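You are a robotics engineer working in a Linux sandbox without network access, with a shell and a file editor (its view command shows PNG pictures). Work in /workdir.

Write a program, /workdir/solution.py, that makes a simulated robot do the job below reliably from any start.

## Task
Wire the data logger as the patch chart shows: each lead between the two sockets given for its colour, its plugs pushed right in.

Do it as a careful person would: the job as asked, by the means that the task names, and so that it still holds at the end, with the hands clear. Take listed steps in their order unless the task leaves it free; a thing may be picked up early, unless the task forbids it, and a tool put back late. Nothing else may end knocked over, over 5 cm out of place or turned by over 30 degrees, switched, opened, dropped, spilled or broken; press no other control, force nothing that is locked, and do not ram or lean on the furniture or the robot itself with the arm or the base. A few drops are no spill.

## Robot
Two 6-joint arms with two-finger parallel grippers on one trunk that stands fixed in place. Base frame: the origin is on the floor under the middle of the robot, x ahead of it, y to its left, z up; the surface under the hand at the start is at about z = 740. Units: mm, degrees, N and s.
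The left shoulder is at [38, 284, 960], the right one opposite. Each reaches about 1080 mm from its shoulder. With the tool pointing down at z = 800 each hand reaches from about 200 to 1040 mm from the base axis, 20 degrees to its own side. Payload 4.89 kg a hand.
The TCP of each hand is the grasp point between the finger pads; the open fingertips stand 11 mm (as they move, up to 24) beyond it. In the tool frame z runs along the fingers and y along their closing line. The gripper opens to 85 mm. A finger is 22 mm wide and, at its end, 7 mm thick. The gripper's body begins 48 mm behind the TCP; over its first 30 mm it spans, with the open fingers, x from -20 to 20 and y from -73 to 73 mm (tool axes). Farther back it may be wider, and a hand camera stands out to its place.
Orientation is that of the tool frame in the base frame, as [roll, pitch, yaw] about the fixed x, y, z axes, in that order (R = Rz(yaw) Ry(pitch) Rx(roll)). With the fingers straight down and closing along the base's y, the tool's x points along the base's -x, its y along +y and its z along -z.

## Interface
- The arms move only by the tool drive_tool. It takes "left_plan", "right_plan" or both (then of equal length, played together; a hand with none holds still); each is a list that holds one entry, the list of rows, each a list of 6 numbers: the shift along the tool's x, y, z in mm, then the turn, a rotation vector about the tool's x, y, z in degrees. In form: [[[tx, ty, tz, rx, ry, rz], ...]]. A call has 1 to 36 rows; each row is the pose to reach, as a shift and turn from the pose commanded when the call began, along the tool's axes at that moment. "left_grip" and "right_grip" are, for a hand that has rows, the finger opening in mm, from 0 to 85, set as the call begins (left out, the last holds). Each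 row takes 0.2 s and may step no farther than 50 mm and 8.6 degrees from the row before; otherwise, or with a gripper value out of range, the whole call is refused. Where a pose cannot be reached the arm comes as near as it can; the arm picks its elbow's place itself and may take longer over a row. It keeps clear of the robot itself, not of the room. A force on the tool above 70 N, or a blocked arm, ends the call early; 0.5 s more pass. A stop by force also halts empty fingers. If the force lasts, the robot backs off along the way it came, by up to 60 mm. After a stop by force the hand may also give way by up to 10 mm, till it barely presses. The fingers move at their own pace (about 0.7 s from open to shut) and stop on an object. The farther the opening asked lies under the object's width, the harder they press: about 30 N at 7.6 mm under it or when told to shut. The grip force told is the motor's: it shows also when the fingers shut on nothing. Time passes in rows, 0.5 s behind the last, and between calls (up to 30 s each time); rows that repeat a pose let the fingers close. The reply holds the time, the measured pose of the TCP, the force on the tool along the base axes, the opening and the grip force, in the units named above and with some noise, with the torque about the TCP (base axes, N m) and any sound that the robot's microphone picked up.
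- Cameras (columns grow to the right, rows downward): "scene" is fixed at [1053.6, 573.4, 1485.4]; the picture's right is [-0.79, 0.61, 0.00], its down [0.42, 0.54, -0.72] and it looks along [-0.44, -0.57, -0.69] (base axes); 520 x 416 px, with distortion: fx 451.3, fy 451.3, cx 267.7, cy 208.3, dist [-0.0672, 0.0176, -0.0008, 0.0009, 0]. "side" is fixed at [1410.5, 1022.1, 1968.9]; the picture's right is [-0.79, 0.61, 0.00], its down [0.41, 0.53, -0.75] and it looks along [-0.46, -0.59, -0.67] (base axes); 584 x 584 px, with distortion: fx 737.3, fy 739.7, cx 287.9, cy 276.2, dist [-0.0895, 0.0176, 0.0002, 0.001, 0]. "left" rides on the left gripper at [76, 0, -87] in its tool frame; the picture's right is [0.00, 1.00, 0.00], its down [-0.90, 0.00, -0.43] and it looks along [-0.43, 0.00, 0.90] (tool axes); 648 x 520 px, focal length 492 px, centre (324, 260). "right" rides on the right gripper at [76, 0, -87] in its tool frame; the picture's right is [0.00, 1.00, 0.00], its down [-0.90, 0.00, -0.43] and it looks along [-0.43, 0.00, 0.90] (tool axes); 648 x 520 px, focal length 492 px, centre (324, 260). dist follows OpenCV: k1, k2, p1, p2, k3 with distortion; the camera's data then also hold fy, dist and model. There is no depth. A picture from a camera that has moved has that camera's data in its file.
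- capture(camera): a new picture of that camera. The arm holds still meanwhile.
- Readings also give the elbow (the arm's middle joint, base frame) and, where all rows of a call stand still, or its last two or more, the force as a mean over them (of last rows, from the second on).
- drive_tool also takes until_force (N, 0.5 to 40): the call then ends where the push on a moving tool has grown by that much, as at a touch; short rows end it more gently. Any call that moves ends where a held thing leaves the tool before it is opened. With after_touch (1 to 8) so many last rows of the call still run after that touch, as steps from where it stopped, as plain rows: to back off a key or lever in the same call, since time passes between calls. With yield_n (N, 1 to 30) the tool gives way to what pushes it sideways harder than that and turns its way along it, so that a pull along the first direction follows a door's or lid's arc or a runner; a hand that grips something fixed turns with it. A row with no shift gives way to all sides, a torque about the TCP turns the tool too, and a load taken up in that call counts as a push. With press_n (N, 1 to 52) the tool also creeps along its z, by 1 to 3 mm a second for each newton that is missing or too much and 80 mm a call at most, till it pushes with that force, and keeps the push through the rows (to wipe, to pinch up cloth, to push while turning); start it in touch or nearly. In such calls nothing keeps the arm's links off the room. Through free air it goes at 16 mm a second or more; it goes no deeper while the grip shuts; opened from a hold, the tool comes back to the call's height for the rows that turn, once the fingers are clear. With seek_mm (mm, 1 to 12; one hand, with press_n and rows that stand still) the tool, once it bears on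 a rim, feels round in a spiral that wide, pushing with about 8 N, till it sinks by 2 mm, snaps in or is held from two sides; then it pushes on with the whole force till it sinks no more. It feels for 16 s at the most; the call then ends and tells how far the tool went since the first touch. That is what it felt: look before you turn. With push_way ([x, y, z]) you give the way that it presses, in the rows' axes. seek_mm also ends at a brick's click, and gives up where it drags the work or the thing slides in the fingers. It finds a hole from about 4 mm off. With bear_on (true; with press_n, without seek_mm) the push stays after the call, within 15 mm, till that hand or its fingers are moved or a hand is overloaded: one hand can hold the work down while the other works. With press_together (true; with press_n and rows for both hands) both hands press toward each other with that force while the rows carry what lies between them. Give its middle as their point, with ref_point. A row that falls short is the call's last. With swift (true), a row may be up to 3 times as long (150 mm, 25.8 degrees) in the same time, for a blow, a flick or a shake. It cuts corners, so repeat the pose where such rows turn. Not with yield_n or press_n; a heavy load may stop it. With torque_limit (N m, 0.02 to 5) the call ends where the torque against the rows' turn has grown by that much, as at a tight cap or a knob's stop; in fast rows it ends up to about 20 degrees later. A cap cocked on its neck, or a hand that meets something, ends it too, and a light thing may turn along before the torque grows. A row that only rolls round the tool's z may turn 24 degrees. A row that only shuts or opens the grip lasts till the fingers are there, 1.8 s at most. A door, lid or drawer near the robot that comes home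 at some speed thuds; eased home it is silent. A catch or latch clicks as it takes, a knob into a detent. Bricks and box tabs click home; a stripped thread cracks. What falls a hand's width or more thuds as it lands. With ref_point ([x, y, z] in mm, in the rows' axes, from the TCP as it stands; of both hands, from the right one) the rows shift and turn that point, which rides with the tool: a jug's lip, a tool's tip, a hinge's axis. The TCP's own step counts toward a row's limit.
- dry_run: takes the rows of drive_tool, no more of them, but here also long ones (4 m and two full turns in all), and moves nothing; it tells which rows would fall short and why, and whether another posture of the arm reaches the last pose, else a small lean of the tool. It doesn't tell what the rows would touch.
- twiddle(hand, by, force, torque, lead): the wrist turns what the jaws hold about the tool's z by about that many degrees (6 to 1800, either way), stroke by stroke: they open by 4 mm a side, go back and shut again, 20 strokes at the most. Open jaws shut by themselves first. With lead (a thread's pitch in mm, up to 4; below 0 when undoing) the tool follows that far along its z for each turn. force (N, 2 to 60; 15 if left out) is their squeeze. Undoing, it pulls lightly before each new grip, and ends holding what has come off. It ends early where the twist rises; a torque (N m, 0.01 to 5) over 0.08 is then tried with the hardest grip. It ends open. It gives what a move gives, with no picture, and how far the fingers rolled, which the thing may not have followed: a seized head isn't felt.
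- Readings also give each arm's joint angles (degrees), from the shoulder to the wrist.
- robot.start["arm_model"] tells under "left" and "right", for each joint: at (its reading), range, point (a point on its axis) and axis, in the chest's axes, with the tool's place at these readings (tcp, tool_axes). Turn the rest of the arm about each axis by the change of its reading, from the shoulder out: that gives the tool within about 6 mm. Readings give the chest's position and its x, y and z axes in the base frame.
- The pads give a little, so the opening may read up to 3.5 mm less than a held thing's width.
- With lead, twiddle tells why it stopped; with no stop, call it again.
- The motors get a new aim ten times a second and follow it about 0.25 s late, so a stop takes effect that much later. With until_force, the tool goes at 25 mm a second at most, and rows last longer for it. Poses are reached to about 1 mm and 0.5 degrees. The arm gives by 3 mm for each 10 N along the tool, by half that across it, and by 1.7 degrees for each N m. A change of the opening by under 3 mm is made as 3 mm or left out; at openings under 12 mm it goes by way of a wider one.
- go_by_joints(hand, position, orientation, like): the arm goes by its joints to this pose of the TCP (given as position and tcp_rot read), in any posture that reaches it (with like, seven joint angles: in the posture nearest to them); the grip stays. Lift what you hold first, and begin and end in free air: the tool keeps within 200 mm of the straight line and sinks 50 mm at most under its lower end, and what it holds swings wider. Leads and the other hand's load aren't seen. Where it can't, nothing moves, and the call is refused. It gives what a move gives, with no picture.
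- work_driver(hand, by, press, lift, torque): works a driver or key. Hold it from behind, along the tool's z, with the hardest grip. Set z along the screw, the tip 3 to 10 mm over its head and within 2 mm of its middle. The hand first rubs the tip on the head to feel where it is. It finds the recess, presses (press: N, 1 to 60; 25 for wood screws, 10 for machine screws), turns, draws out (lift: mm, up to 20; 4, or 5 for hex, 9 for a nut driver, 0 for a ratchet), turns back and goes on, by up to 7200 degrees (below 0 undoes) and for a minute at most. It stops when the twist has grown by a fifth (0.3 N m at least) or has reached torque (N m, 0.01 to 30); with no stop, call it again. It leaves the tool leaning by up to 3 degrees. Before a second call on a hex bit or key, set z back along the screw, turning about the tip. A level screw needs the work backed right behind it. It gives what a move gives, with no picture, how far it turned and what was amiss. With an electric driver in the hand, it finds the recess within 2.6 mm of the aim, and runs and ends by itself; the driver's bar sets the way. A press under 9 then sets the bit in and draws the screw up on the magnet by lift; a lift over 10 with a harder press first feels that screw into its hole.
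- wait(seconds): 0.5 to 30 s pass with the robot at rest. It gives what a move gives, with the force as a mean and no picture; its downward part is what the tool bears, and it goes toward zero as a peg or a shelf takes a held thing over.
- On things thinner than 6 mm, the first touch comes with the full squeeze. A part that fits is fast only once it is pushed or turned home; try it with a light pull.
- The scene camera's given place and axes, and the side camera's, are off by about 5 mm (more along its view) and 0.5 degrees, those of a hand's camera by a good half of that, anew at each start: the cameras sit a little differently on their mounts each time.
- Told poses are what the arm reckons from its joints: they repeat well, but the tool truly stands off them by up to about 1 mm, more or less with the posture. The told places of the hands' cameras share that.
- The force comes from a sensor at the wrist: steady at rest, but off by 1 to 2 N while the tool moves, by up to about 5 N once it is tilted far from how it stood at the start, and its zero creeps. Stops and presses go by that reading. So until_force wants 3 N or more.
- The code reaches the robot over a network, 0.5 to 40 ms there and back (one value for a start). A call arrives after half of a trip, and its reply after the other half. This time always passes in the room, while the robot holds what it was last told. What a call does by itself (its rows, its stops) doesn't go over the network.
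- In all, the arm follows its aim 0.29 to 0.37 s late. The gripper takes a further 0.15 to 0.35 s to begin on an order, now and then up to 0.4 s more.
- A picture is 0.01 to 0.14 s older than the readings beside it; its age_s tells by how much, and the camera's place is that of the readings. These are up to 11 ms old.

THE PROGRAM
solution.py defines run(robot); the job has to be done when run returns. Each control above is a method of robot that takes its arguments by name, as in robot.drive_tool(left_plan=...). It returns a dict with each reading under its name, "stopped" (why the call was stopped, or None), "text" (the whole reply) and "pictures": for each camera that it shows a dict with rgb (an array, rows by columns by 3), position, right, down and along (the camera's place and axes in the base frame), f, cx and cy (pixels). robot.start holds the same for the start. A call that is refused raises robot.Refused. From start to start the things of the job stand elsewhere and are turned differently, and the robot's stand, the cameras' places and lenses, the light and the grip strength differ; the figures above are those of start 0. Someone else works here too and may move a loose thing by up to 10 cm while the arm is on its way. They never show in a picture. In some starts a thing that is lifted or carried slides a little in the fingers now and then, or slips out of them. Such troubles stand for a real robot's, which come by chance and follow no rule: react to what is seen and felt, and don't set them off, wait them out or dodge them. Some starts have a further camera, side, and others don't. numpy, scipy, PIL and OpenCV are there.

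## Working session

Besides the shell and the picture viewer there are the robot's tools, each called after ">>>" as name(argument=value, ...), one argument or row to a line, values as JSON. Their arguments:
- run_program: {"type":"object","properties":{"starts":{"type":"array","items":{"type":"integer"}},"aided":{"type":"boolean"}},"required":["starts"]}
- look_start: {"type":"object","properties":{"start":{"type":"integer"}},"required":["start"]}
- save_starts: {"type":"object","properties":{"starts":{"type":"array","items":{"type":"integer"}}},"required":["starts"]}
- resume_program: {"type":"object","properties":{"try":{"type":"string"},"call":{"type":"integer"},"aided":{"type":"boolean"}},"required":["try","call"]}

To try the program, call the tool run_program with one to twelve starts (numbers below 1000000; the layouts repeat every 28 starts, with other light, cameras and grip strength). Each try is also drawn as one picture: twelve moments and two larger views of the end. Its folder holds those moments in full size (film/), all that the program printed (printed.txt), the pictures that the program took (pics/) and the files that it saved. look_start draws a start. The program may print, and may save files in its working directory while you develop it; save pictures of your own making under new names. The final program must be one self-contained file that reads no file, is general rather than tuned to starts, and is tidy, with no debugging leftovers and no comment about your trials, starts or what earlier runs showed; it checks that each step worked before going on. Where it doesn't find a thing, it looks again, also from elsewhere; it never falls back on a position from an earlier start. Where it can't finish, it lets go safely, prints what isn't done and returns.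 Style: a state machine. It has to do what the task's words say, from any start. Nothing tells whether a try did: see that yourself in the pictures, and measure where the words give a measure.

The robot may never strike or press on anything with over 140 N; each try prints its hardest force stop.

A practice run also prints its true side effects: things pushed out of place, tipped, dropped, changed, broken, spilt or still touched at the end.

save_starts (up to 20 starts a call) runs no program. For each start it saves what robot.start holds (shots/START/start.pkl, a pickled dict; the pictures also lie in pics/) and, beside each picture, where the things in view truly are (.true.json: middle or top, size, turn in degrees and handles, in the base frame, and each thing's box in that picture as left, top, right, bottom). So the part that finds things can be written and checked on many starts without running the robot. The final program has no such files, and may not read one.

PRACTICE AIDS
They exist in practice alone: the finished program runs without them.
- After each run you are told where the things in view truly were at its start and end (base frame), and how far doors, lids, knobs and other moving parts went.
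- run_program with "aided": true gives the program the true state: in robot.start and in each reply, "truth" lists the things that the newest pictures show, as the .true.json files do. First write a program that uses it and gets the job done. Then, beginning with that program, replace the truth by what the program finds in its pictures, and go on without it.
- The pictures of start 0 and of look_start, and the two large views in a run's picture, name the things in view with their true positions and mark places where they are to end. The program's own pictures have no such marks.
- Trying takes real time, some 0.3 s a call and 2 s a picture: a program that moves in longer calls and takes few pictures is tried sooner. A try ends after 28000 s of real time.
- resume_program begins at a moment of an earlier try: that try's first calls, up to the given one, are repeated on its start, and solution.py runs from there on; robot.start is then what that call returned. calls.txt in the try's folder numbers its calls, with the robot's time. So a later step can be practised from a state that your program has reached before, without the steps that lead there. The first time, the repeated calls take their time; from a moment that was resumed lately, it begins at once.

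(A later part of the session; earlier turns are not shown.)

>>> run_program(
  starts=[104,132,153,88,91,59,61,64,65,66,68,73],
  aided=false,
)

```text
start 104: the program ran to its end; ended at 1790 s after 835 calls; force stops 0; side effects: none; picture: runs/023_start104/film.png
truly, at the start (base frame, mm): green lead middle [935.0, 105.0, 741.0]; green plug middle [966.0, -12.0, 747.0], turned -178.0 degrees; green plug middle [914.0, -14.0, 747.0], turned -177.0 degrees; yellow lead middle [927.0, -14.0, 743.0]; yellow plug middle [952.0, -132.0, 747.0], turned 180.0 degrees; yellow plug middle [900.0, -132.0, 747.0], turned 180.0 degrees; blue lead middle [779.0, 40.0, 743.0]; blue plug middle [819.0, -72.0, 747.0], turned -170.0 degrees; blue plug middle [768.0, -82.0, 747.0], turned -175.0 degrees; red lead middle [702.0, -2.0, 743.0]; red plug middle [731.0, -120.0, 747.0], turned -172.0 degrees; red plug middle [678.0, -122.0, 747.0], turned 179.0 degrees; purple lead middle [598.0, 24.0, 743.0]; purple plug middle [619.0, -95.0, 747.0], turned 178.0 degrees; purple plug middle [567.0, -93.0, 747.0], turned 178.0 degrees; orange lead middle [462.0, -6.0, 743.0]
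truly, at the end (base frame, mm): green lead middle [827.0, -87.0, 759.0]; green plug middle [944.0, -183.0, 772.0], turned -180.0 degrees; green plug middle [700.0, -183.0, 772.0], turned 180.0 degrees; yellow lead middle [910.0, -98.0, 761.0]; yellow plug middle [826.0, -183.0, 772.0], turned 180.0 degrees; yellow plug middle [986.0, -183.0, 772.0], turned -180.0 degrees; blue lead middle [822.0, -73.0, 755.0]; blue plug middle [902.0, -183.0, 772.0], turned -180.0 degrees; blue plug middle [742.0, -183.0, 772.0], turned 180.0 degrees; red lead middle [908.0, -109.0, 770.0]; red plug middle [1028.0, -183.0, 772.0], turned -179.0 degrees; red plug middle [784.0, -183.0, 772.0], turned 180.0 degrees; purple lead middle [536.0, -67.0, 755.0]; purple plug middle [574.0, -183.0, 772.0], turned -180.0 degrees; purple plug middle [497.0, -183.0, 772.0], turned 180.0 degrees; orange lead middle [555.0, -77.0, 759.0]
leant 0 refused 0 seated 14 picks 31 sim 1789.8 real 2523

start 132: the program ran to its end; ended at 2642 s after 1170 calls; force stops 0; side effects: none; picture: runs/023_start132/film.png
truly, at the start (base frame, mm): green lead middle [935.0, 105.0, 741.0]; green plug middle [966.0, -12.0, 747.0], turned -178.0 degrees; green plug middle [914.0, -14.0, 747.0], turned -177.0 degrees; yellow lead middle [927.0, -14.0, 743.0]; yellow plug middle [952.0, -132.0, 747.0], turned 180.0 degrees; yellow plug middle [900.0, -132.0, 747.0], turned 180.0 degrees; blue lead middle [779.0, 40.0, 743.0]; blue plug middle [819.0, -72.0, 747.0], turned -170.0 degrees; blue plug middle [768.0, -82.0, 747.0], turned -175.0 degrees; red lead middle [702.0, -2.0, 743.0]; red plug middle [731.0, -120.0, 747.0], turned -172.0 degrees; red plug middle [678.0, -122.0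, 747.0], turned 179.0 degrees; purple lead middle [598.0, 24.0, 743.0]; purple plug middle [619.0, -95.0, 747.0], turned 178.0 degrees; purple plug middle [567.0, -93.0, 747.0], turned 178.0 degrees; orange lead middle [462.0, -6.0, 743.0]
truly, at the end (base frame, mm): green lead middle [825.0, -86.0, 761.0]; green plug middle [944.0, -183.0, 772.0], turned -179.0 degrees; green plug middle [700.0, -183.0, 772.0], turned 180.0 degrees; yellow lead middle [913.0, -107.0, 770.0]; yellow plug middle [986.0, -183.0, 772.0], turned 1.0 degrees; yellow plug middle [826.0, -183.0, 772.0], turned 180.0 degrees; blue lead middle [829.0, -73.0, 754.0]; blue plug middle [902.0, -183.0, 772.0], turned -180.0 degrees; blue plug middle [742.0, -183.0, 772.0], turned 180.0 degrees; red lead middle [900.0, -120.0, 768.0]; red plug middle [784.0, -182.0, 772.0], turned 180.0 degrees; red plug middle [1028.0, -183.0, 772.0], turned -180.0 degrees; purple lead middle [536.0, -67.0, 755.0]; purple plug middle [574.0, -183.0, 772.0], turned -180.0 degrees; purple plug middle [497.0, -183.0, 772.0], turned 180.0 degrees; orange lead middle [556.0, -77.0, 759.0]
leant 0 refused 0 seated 14 picks 42 sim 2642.5 real 3811

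start 153: the program ran to its end; ended at 1813 s after 801 calls; force stops 0; side effects: none; picture: runs/023_start153/film.png
truly, at the start (base frame, mm): green lead middle [964.0, 35.0, 743.0]; green plug middle [1039.0, -61.0, 747.0], turned -155.0 degrees; green plug middle [992.0, -83.0, 747.0], turned -155.0 degrees; yellow lead middle [818.0, 86.0, 743.0]; yellow plug middle [864.0, -24.0, 747.0], turned -170.0 degrees; yellow plug middle [813.0, -36.0, 747.0], turned -171.0 degrees; blue lead middle [819.0, -7.0, 743.0]; blue plug middle [861.0, -120.0, 747.0], turned -172.0 degrees; blue plug middle [809.0, -127.0, 747.0], turned -172.0 degrees; red lead middle [708.0, 40.0, 743.0]; red plug middle [745.0, -76.0, 747.0], turned -175.0 degrees; red plug middle [693.0, -81.0, 747.0], turned -175.0 degrees; purple lead middle [549.0, 19.0, 743.0]; purple plug middle [613.0, -84.0, 747.0], turned -161.0 degrees; purple plug middle [564.0, -102.0, 747.0], turned -161.0 degrees; orange lead middle [478.0, -18.0, 743.0]
truly, at the end (base frame, mm): green lead middle [822.0, -87.0, 763.0]; green plug middle [944.0, -183.0, 772.0], turned 180.0 degrees; green plug middle [700.0, -183.0, 772.0], turned 180.0 degrees; yellow lead middle [906.0, -72.0, 756.0]; yellow plug middle [986.0, -183.0, 772.0], turned -180.0 degrees; yellow plug middle [826.0, -183.0, 772.0], turned 180.0 degrees; blue lead middle [821.0, -72.0, 755.0]; blue plug middle [902.0, -182.0, 772.0], turned -179.0 degrees; blue plug middle [742.0, -183.0, 772.0], turned 180.0 degrees; red lead middle [910.0, -115.0, 767.0]; red plug middle [1028.0, -183.0, 772.0], turned -180.0 degrees; red plug middle [784.0, -183.0, 772.0], turned 179.0 degrees; purple lead middle [535.0,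 -67.0, 754.0]; purple plug middle [574.0, -183.0, 772.0], turned 180.0 degrees; purple plug middle [497.0, -183.0, 772.0], turned -180.0 degrees; orange lead middle [557.0, -77.0, 758.0]
leant 0 refused 0 seated 14 picks 26 sim 1812.5 real 2600

start 88: the program ran to its end; ended at 1216 s after 608 calls; force stops 0; side effects: none; picture: runs/023_start88/film.png
truly, at the start (base frame, mm): green lead middle [1011.0, 27.0, 743.0]; green plug middle [1023.0, -94.0, 747.0], turned 173.0 degrees; green plug middle [971.0, -88.0, 747.0], turned 173.0 degrees; yellow lead middle [906.0, -2.0, 743.0]; yellow plug middle [926.0, -121.0, 747.0], turned 178.0 degrees; yellow plug middle [874.0, -119.0, 747.0], turned 177.0 degrees; blue lead middle [720.0, -3.0, 746.0]; blue plug middle [813.0, -54.0, 747.0], turned -145.0 degrees; blue plug middle [773.0, -130.0, 747.0], turned -155.0 degrees; red lead middle [711.0, -16.0, 744.0]; red plug middle [717.0, -144.0, 747.0], turned 178.0 degrees; red plug middle [671.0, -122.0, 747.0], turned 175.0 degrees; purple lead middle [592.0, 46.0, 743.0]; purple plug middle [630.0, -69.0, 747.0], turned -174.0 degrees; purple plug middle [578.0, -74.0, 747.0], turned -174.0 degrees; orange lead middle [518.0, 2.0, 743.0]
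truly, at the end (base frame, mm): green lead middle [831.0, -88.0, 771.0]; green plug middle [700.0, -183.0, 772.0], turned -180.0 degrees; green plug middle [944.0, -183.0, 772.0], turned 180.0 degrees; yellow lead middle [906.0, -72.0, 753.0]; yellow plug middle [986.0, -182.0, 772.0], turned -179.0 degrees; yellow plug middle [826.0, -183.0, 772.0], turned 180.0 degrees; blue lead middle [824.0, -72.0, 754.0]; blue plug middle [902.0, -183.0, 772.0], turned -180.0 degrees; blue plug middle [742.0, -183.0, 772.0], turned 180.0 degrees; red lead middle [904.0, -104.0, 769.0]; red plug middle [784.0, -183.0, 772.0], turned 180.0 degrees; red plug middle [1028.0, -182.0, 772.0], turned -180.0 degrees; purple lead middle [523.0, -68.0, 756.0]; purple plug middle [574.0, -183.0, 772.0], turned -180.0 degrees; purple plug middle [497.0, -183.0, 772.0], turned -178.0 degrees; orange lead middle [556.0, -78.0, 756.0]
leant 0 refused 0 seated 14 picks 20 sim 1216.2 real 1652

start 91: the program ran to its end; ended at 1537 s after 680 calls; force stops 0; side effects: none; picture: runs/023_start91/film.png
truly, at the start (base frame, mm): green lead middle [976.0, 18.0, 743.0]; green plug middle [1025.0, -92.0, 747.0], turned -166.0 degrees; green plug middle [974.0, -104.0, 747.0], turned -167.0 degrees; yellow lead middle [921.0, 18.0, 745.0]; yellow plug middle [924.0, -105.0, 747.0], turned 171.0 degrees; yellow plug middle [876.0, -92.0, 747.0], turned 171.0 degrees; blue lead middle [862.0, 44.0, 744.0]; blue plug middle [810.0, -65.0, 747.0], turned 141.0 degrees; blue plug middle [768.0, -33.0, 747.0], turned 141.0 degrees; red lead middle [701.0, -15.0, 743.0]; red plug middle [739.0, -130.0, 747.0], turned -174.0 degrees; red plug middle [687.0, -135.0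, 747.0], turned -174.0 degrees; purple lead middle [565.0, -3.0, 743.0]; purple plug middle [607.0, -116.0, 747.0], turned -172.0 degrees; purple plug middle [556.0, -123.0, 747.0], turned -172.0 degrees; orange lead middle [482.0, -9.0, 743.0]
truly, at the end (base frame, mm): green lead middle [826.0, -92.0, 775.0]; green plug middle [700.0, -183.0, 772.0], turned 180.0 degrees; green plug middle [944.0, -183.0, 772.0], turned 0.0 degrees; yellow lead middle [906.0, -72.0, 754.0]; yellow plug middle [986.0, -182.0, 772.0], turned -180.0 degrees; yellow plug middle [826.0, -183.0, 772.0], turned 180.0 degrees; blue lead middle [830.0, -77.0, 764.0]; blue plug middle [902.0, -183.0, 772.0], turned 0.0 degrees; blue plug middle [742.0, -183.0, 772.0], turned -137.0 degrees; red lead middle [904.0, -111.0, 767.0]; red plug middle [1028.0, -182.0, 772.0], turned -179.0 degrees; red plug middle [784.0, -183.0, 772.0], turned 180.0 degrees; purple lead middle [537.0, -66.0, 755.0]; purple plug middle [574.0, -183.0, 772.0], turned -180.0 degrees; purple plug middle [497.0, -183.0, 772.0], turned 180.0 degrees; orange lead middle [554.0, -77.0, 763.0]
leant 0 refused 0 seated 14 picks 22 sim 1536.5 real 2197

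start 59: the program ran to its end; ended at 1451 s after 652 calls; force stops 0; side effects: none; picture: runs/023_start59/film.png
truly, at the start (base frame, mm): green lead middle [903.0, 96.0, 743.0]; green plug middle [976.0, -1.0, 747.0], turned -156.0 degrees; green plug middle [929.0, -23.0, 747.0], turned -156.0 degrees; yellow lead middle [850.0, 98.0, 744.0]; yellow plug middle [866.0, -24.0, 747.0], turned -178.0 degrees; yellow plug middle [816.0, -15.0, 747.0], turned 175.0 degrees; blue lead middle [766.0, 96.0, 743.0]; blue plug middle [769.0, -25.0, 747.0], turned 172.0 degrees; blue plug middle [719.0, -15.0, 747.0], turned 167.0 degrees; red lead middle [644.0, 96.0, 743.0]; red plug middle [667.0, -23.0, 747.0], turned -180.0 degrees; red plug middle [615.0, -23.0, 747.0], turned 180.0 degrees; purple lead middle [571.0, 93.0, 743.0]; purple plug middle [576.0, -29.0, 747.0], turned 168.0 degrees; purple plug middle [525.0, -18.0, 747.0], turned 168.0 degrees; orange lead middle [422.0, 124.0, 743.0]
truly, at the end (base frame, mm): green lead middle [756.0, 0.0, 765.0]; green plug middle [894.0, -83.0, 772.0], turned -180.0 degrees; green plug middle [650.0, -83.0, 772.0], turned -121.0 degrees; yellow lead middle [856.0, 28.0, 755.0]; yellow plug middle [936.0, -83.0, 772.0], turned -180.0 degrees; yellow plug middle [776.0, -83.0, 772.0], turned 180.0 degrees; blue lead middle [774.0, 27.0, 754.0]; blue plug middle [852.0, -83.0, 772.0], turned -180.0 degrees; blue plug middle [692.0, -83.0, 772.0], turned 180.0 degrees; red lead middle [858.0, 14.0, 761.0]; red plug middle [978.0, -83.0, 772.0], turned -180.0 degrees; red plug middle [734.0, -83.0, 772.0], turned 180.0 degrees; purple lead middle [486.0, 33.0, 755.0]; purple plug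 middle [524.0, -83.0, 772.0], turned -180.0 degrees; purple plug middle [447.0, -83.0, 772.0], turned 180.0 degrees; orange lead middle [506.0, 23.0, 759.0]
leant 0 refused 0 seated 14 picks 21 sim 1450.8 real 2070

start 61: the simulator could not run this start; take another

start 64: the program ran to its end; ended at 980 s after 488 calls; force stops 0; side effects: none; picture: runs/023_start64/film.png
truly, at the start (base frame, mm): green lead middle [968.0, 252.0, 743.0]; green plug middle [1016.0, 141.0, 747.0], turned -169.0 degrees; green plug middle [965.0, 131.0, 747.0], turned -169.0 degrees; yellow lead middle [876.0, 218.0, 743.0]; yellow plug middle [903.0, 100.0, 747.0], turned -180.0 degrees; yellow plug middle [851.0, 99.0, 747.0], turned -180.0 degrees; blue lead middle [761.0, 212.0, 743.0]; blue plug middle [768.0, 91.0, 747.0], turned 170.0 degrees; blue plug middle [716.0, 99.0, 747.0], turned 170.0 degrees; red lead middle [669.0, 212.0, 743.0]; red plug middle [674.0, 90.0, 747.0], turned 170.0 degrees; red plug middle [623.0, 99.0, 747.0], turned 170.0 degrees; purple lead middle [533.0, 231.0, 743.0]; purple plug middle [576.0, 118.0, 747.0], turned -171.0 degrees; purple plug middle [524.0, 110.0, 747.0], turned -172.0 degrees; orange lead middle [464.0, 279.0, 743.0]
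truly, at the end (base frame, mm): green lead middle [782.0, 110.0, 772.0]; green plug middle [650.0, 17.0, 772.0], turned 180.0 degrees; green plug middle [894.0, 17.0, 772.0], turned 180.0 degrees; yellow lead middle [855.0, 128.0, 753.0]; yellow plug middle [936.0, 17.0, 772.0], turned -180.0 degrees; yellow plug middle [776.0, 17.0, 772.0], turned 180.0 degrees; blue lead middle [773.0, 128.0, 755.0]; blue plug middle [852.0, 17.0, 772.0], turned -180.0 degrees; blue plug middle [692.0, 17.0, 772.0], turned 180.0 degrees; red lead middle [852.0, 96.0, 769.0]; red plug middle [734.0, 17.0, 772.0], turned 180.0 degrees; red plug middle [978.0, 17.0, 772.0], turned -180.0 degrees; purple lead middle [487.0, 133.0, 755.0]; purple plug middle [524.0, 17.0, 772.0], turned -180.0 degrees; purple plug middle [447.0, 17.0, 772.0], turned 180.0 degrees; orange lead middle [503.0, 122.0, 761.0]
leant 0 refused 0 seated 14 picks 15 sim 980.4 real 1358

start 65: the program ran to its end; ended at 1002 s after 506 calls; force stops 0; side effects: none; picture: runs/023_start65/film.png
truly, at the start (base frame, mm): green lead middle [962.0, 208.0, 741.0]; green plug middle [969.0, 87.0, 747.0], turned 171.0 degrees; green plug middle [918.0, 95.0, 747.0], turned 171.0 degrees; yellow lead middle [861.0, 85.0, 743.0]; yellow plug middle [897.0, -30.0, 747.0], turned -175.0 degrees; yellow plug middle [845.0, -35.0, 747.0], turned -175.0 degrees; blue lead middle [708.0, 91.0, 743.0]; blue plug middle [765.0, -16.0, 747.0], turned -164.0 degrees; blue plug middle [715.0, -29.0, 747.0], turned -164.0 degrees; red lead middle [658.0, 111.0, 744.0]; red plug middle [668.0, -13.0, 747.0], turned 176.0 degrees; red plug middle [619.0, 0.0, 747.0], turned 174.0 degrees; purple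 lead middle [554.0, 105.0, 743.0]; purple plug middle [566.0, -15.0, 747.0], turned 173.0 degrees; purple plug middle [514.0, -9.0, 747.0], turned 173.0 degrees; orange lead middle [416.0, 147.0, 743.0]
truly, at the end (base frame, mm): green lead middle [781.0, 10.0, 771.0]; green plug middle [650.0, -83.0, 772.0], turned 180.0 degrees; green plug middle [894.0, -83.0, 772.0], turned 180.0 degrees; yellow lead middle [856.0, 27.0, 753.0]; yellow plug middle [936.0, -83.0, 772.0], turned -180.0 degrees; yellow plug middle [776.0, -83.0, 772.0], turned 180.0 degrees; blue lead middle [773.0, 28.0, 755.0]; blue plug middle [852.0, -83.0, 772.0], turned -180.0 degrees; blue plug middle [692.0, -83.0, 772.0], turned 180.0 degrees; red lead middle [853.0, -5.0, 769.0]; red plug middle [734.0, -83.0, 772.0], turned 180.0 degrees; red plug middle [978.0, -83.0, 772.0], turned -180.0 degrees; purple lead middle [485.0, 33.0, 755.0]; purple plug middle [524.0, -83.0, 772.0], turned -180.0 degrees; purple plug middle [447.0, -83.0, 772.0], turned 180.0 degrees; orange lead middle [506.0, 23.0, 759.0]
leant 0 refused 0 seated 14 picks 16 sim 1001.8 real 1391

start 66: the program ran to its end; ended at 1246 s after 578 calls; force stops 0; side effects: none; picture: runs/023_start66/film.png
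truly, at the start (base frame, mm): green lead middle [932.0, 135.0, 743.0]; green plug middle [972.0, 21.0, 747.0], turned -173.0 degrees; green plug middle [920.0, 15.0, 747.0], turned -173.0 degrees; yellow lead middle [866.0, 181.0, 743.0]; yellow plug middle [877.0, 60.0, 747.0], turned 173.0 degrees; yellow plug middle [826.0, 67.0, 747.0], turned 173.0 degrees; blue lead middle [710.0, 146.0, 743.0]; blue plug middle [768.0, 39.0, 747.0], turned -164.0 degrees; blue plug middle [718.0, 25.0, 747.0], turned -164.0 degrees; red lead middle [631.0, 160.0, 743.0]; red plug middle [673.0, 47.0, 747.0], turned -172.0 degrees; red plug middle [622.0, 40.0, 747.0], turned -172.0 degrees; purple lead middle [549.0, 168.0, 743.0]; purple plug middle [577.0, 51.0, 747.0], turned -179.0 degrees; purple plug middle [525.0, 50.0, 747.0], turned -179.0 degrees; orange lead middle [421.0, 173.0, 743.0]
truly, at the end (base frame, mm): green lead middle [781.0, 63.0, 774.0]; green plug middle [894.0, -33.0, 772.0], turned -180.0 degrees; green plug middle [650.0, -33.0, 772.0], turned -180.0 degrees; yellow lead middle [854.0, 77.0, 753.0]; yellow plug middle [936.0, -33.0, 772.0], turned -180.0 degrees; yellow plug middle [776.0, -33.0, 772.0], turned 180.0 degrees; blue lead middle [772.0, 78.0, 754.0]; blue plug middle [852.0, -33.0, 772.0], turned -180.0 degrees; blue plug middle [692.0, -33.0, 772.0], turned 180.0 degrees; red lead middle [853.0, 48.0, 768.0]; red plug middle [734.0, -33.0, 772.0], turned 180.0 degrees; red plug middle [978.0, -33.0, 772.0], turned -180.0 degrees; purple lead middle [485.0, 84.0, 756.0]; purple plug middle [524.0, -33.0, 772.0], turned -180.0 degrees; purple plug middle [447.0, -33.0, 772.0], turned 180.0 degrees; orange lead middle [506.0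, 72.0, 755.0]
leant 0 refused 0 seated 14 picks 18 sim 1246.4 real 1730

start 68: the program ran to its end; ended at 1404 s after 637 calls; force stops 0; side effects: none; picture: runs/023_start68/film.png
truly, at the start (base frame, mm): green lead middle [1006.0, 154.0, 743.0]; green plug middle [1008.0, 32.0, 747.0], turned 168.0 degrees; green plug middle [957.0, 43.0, 747.0], turned 168.0 degrees; yellow lead middle [905.0, 154.0, 743.0]; yellow plug middle [909.0, 33.0, 747.0], turned 170.0 degrees; yellow plug middle [858.0, 43.0, 747.0], turned 170.0 degrees; blue lead middle [751.0, 168.0, 743.0]; blue plug middle [805.0, 59.0, 747.0], turned -166.0 degrees; blue plug middle [754.0, 47.0, 747.0], turned -166.0 degrees; red lead middle [672.0, 157.0, 743.0]; red plug middle [693.0, 38.0, 747.0], turned 177.0 degrees; red plug middle [641.0, 40.0, 747.0], turned 177.0 degrees; purple lead middle [523.0, 178.0, 743.0]; purple plug middle [555.0, 61.0, 747.0], turned -177.0 degrees; purple plug middle [503.0, 59.0, 747.0], turned -177.0 degrees; orange lead middle [451.0, 179.0, 743.0]
truly, at the end (base frame, mm): green lead middle [781.0, 63.0, 776.0]; green plug middle [894.0, -33.0, 772.0], turned 180.0 degrees; green plug middle [650.0, -33.0, 772.0], turned 180.0 degrees; yellow lead middle [855.0, 78.0, 754.0]; yellow plug middle [936.0, -33.0, 772.0], turned -180.0 degrees; yellow plug middle [776.0, -33.0, 772.0], turned 180.0 degrees; blue lead middle [772.0, 77.0, 754.0]; blue plug middle [852.0, -33.0, 772.0], turned -180.0 degrees; blue plug middle [692.0, -33.0, 772.0], turned 180.0 degrees; red lead middle [852.0, 52.0, 766.0]; red plug middle [734.0, -33.0, 772.0], turned 180.0 degrees; red plug middle [978.0, -33.0, 772.0], turned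 -180.0 degrees; purple lead middle [485.0, 83.0, 754.0]; purple plug middle [524.0, -33.0, 772.0], turned -180.0 degrees; purple plug middle [447.0, -33.0, 772.0], turned -180.0 degrees; orange lead middle [505.0, 73.0, 758.0]
leant 0 refused 0 seated 14 picks 20 sim 1403.9 real 1971

start 73: the simulator could not run this start; take another
```

```bash
cd /workdir && cp solution.py dev/solution_023.py && cp -r src dev/src_023 && wc -l src/*.py dev/hook.py && ls runs | tail -15
```

```text
   116 src/a_head.py
   115 src/b_view.py
   138 src/c_row.py
   123 src/d_chart.py
   238 src/e_plug.py
   183 src/f_arm.py
   411 src/g_plan.py
   739 src/h_job.py
    71 dev/hook.py
  2134 total
022_start60
022_start63
022_start69
022_start76
022_start97
023_start104
023_start132
023_start153
023_start59
023_start64
023_start65
023_start66
023_start68
023_start88
023_start91
```

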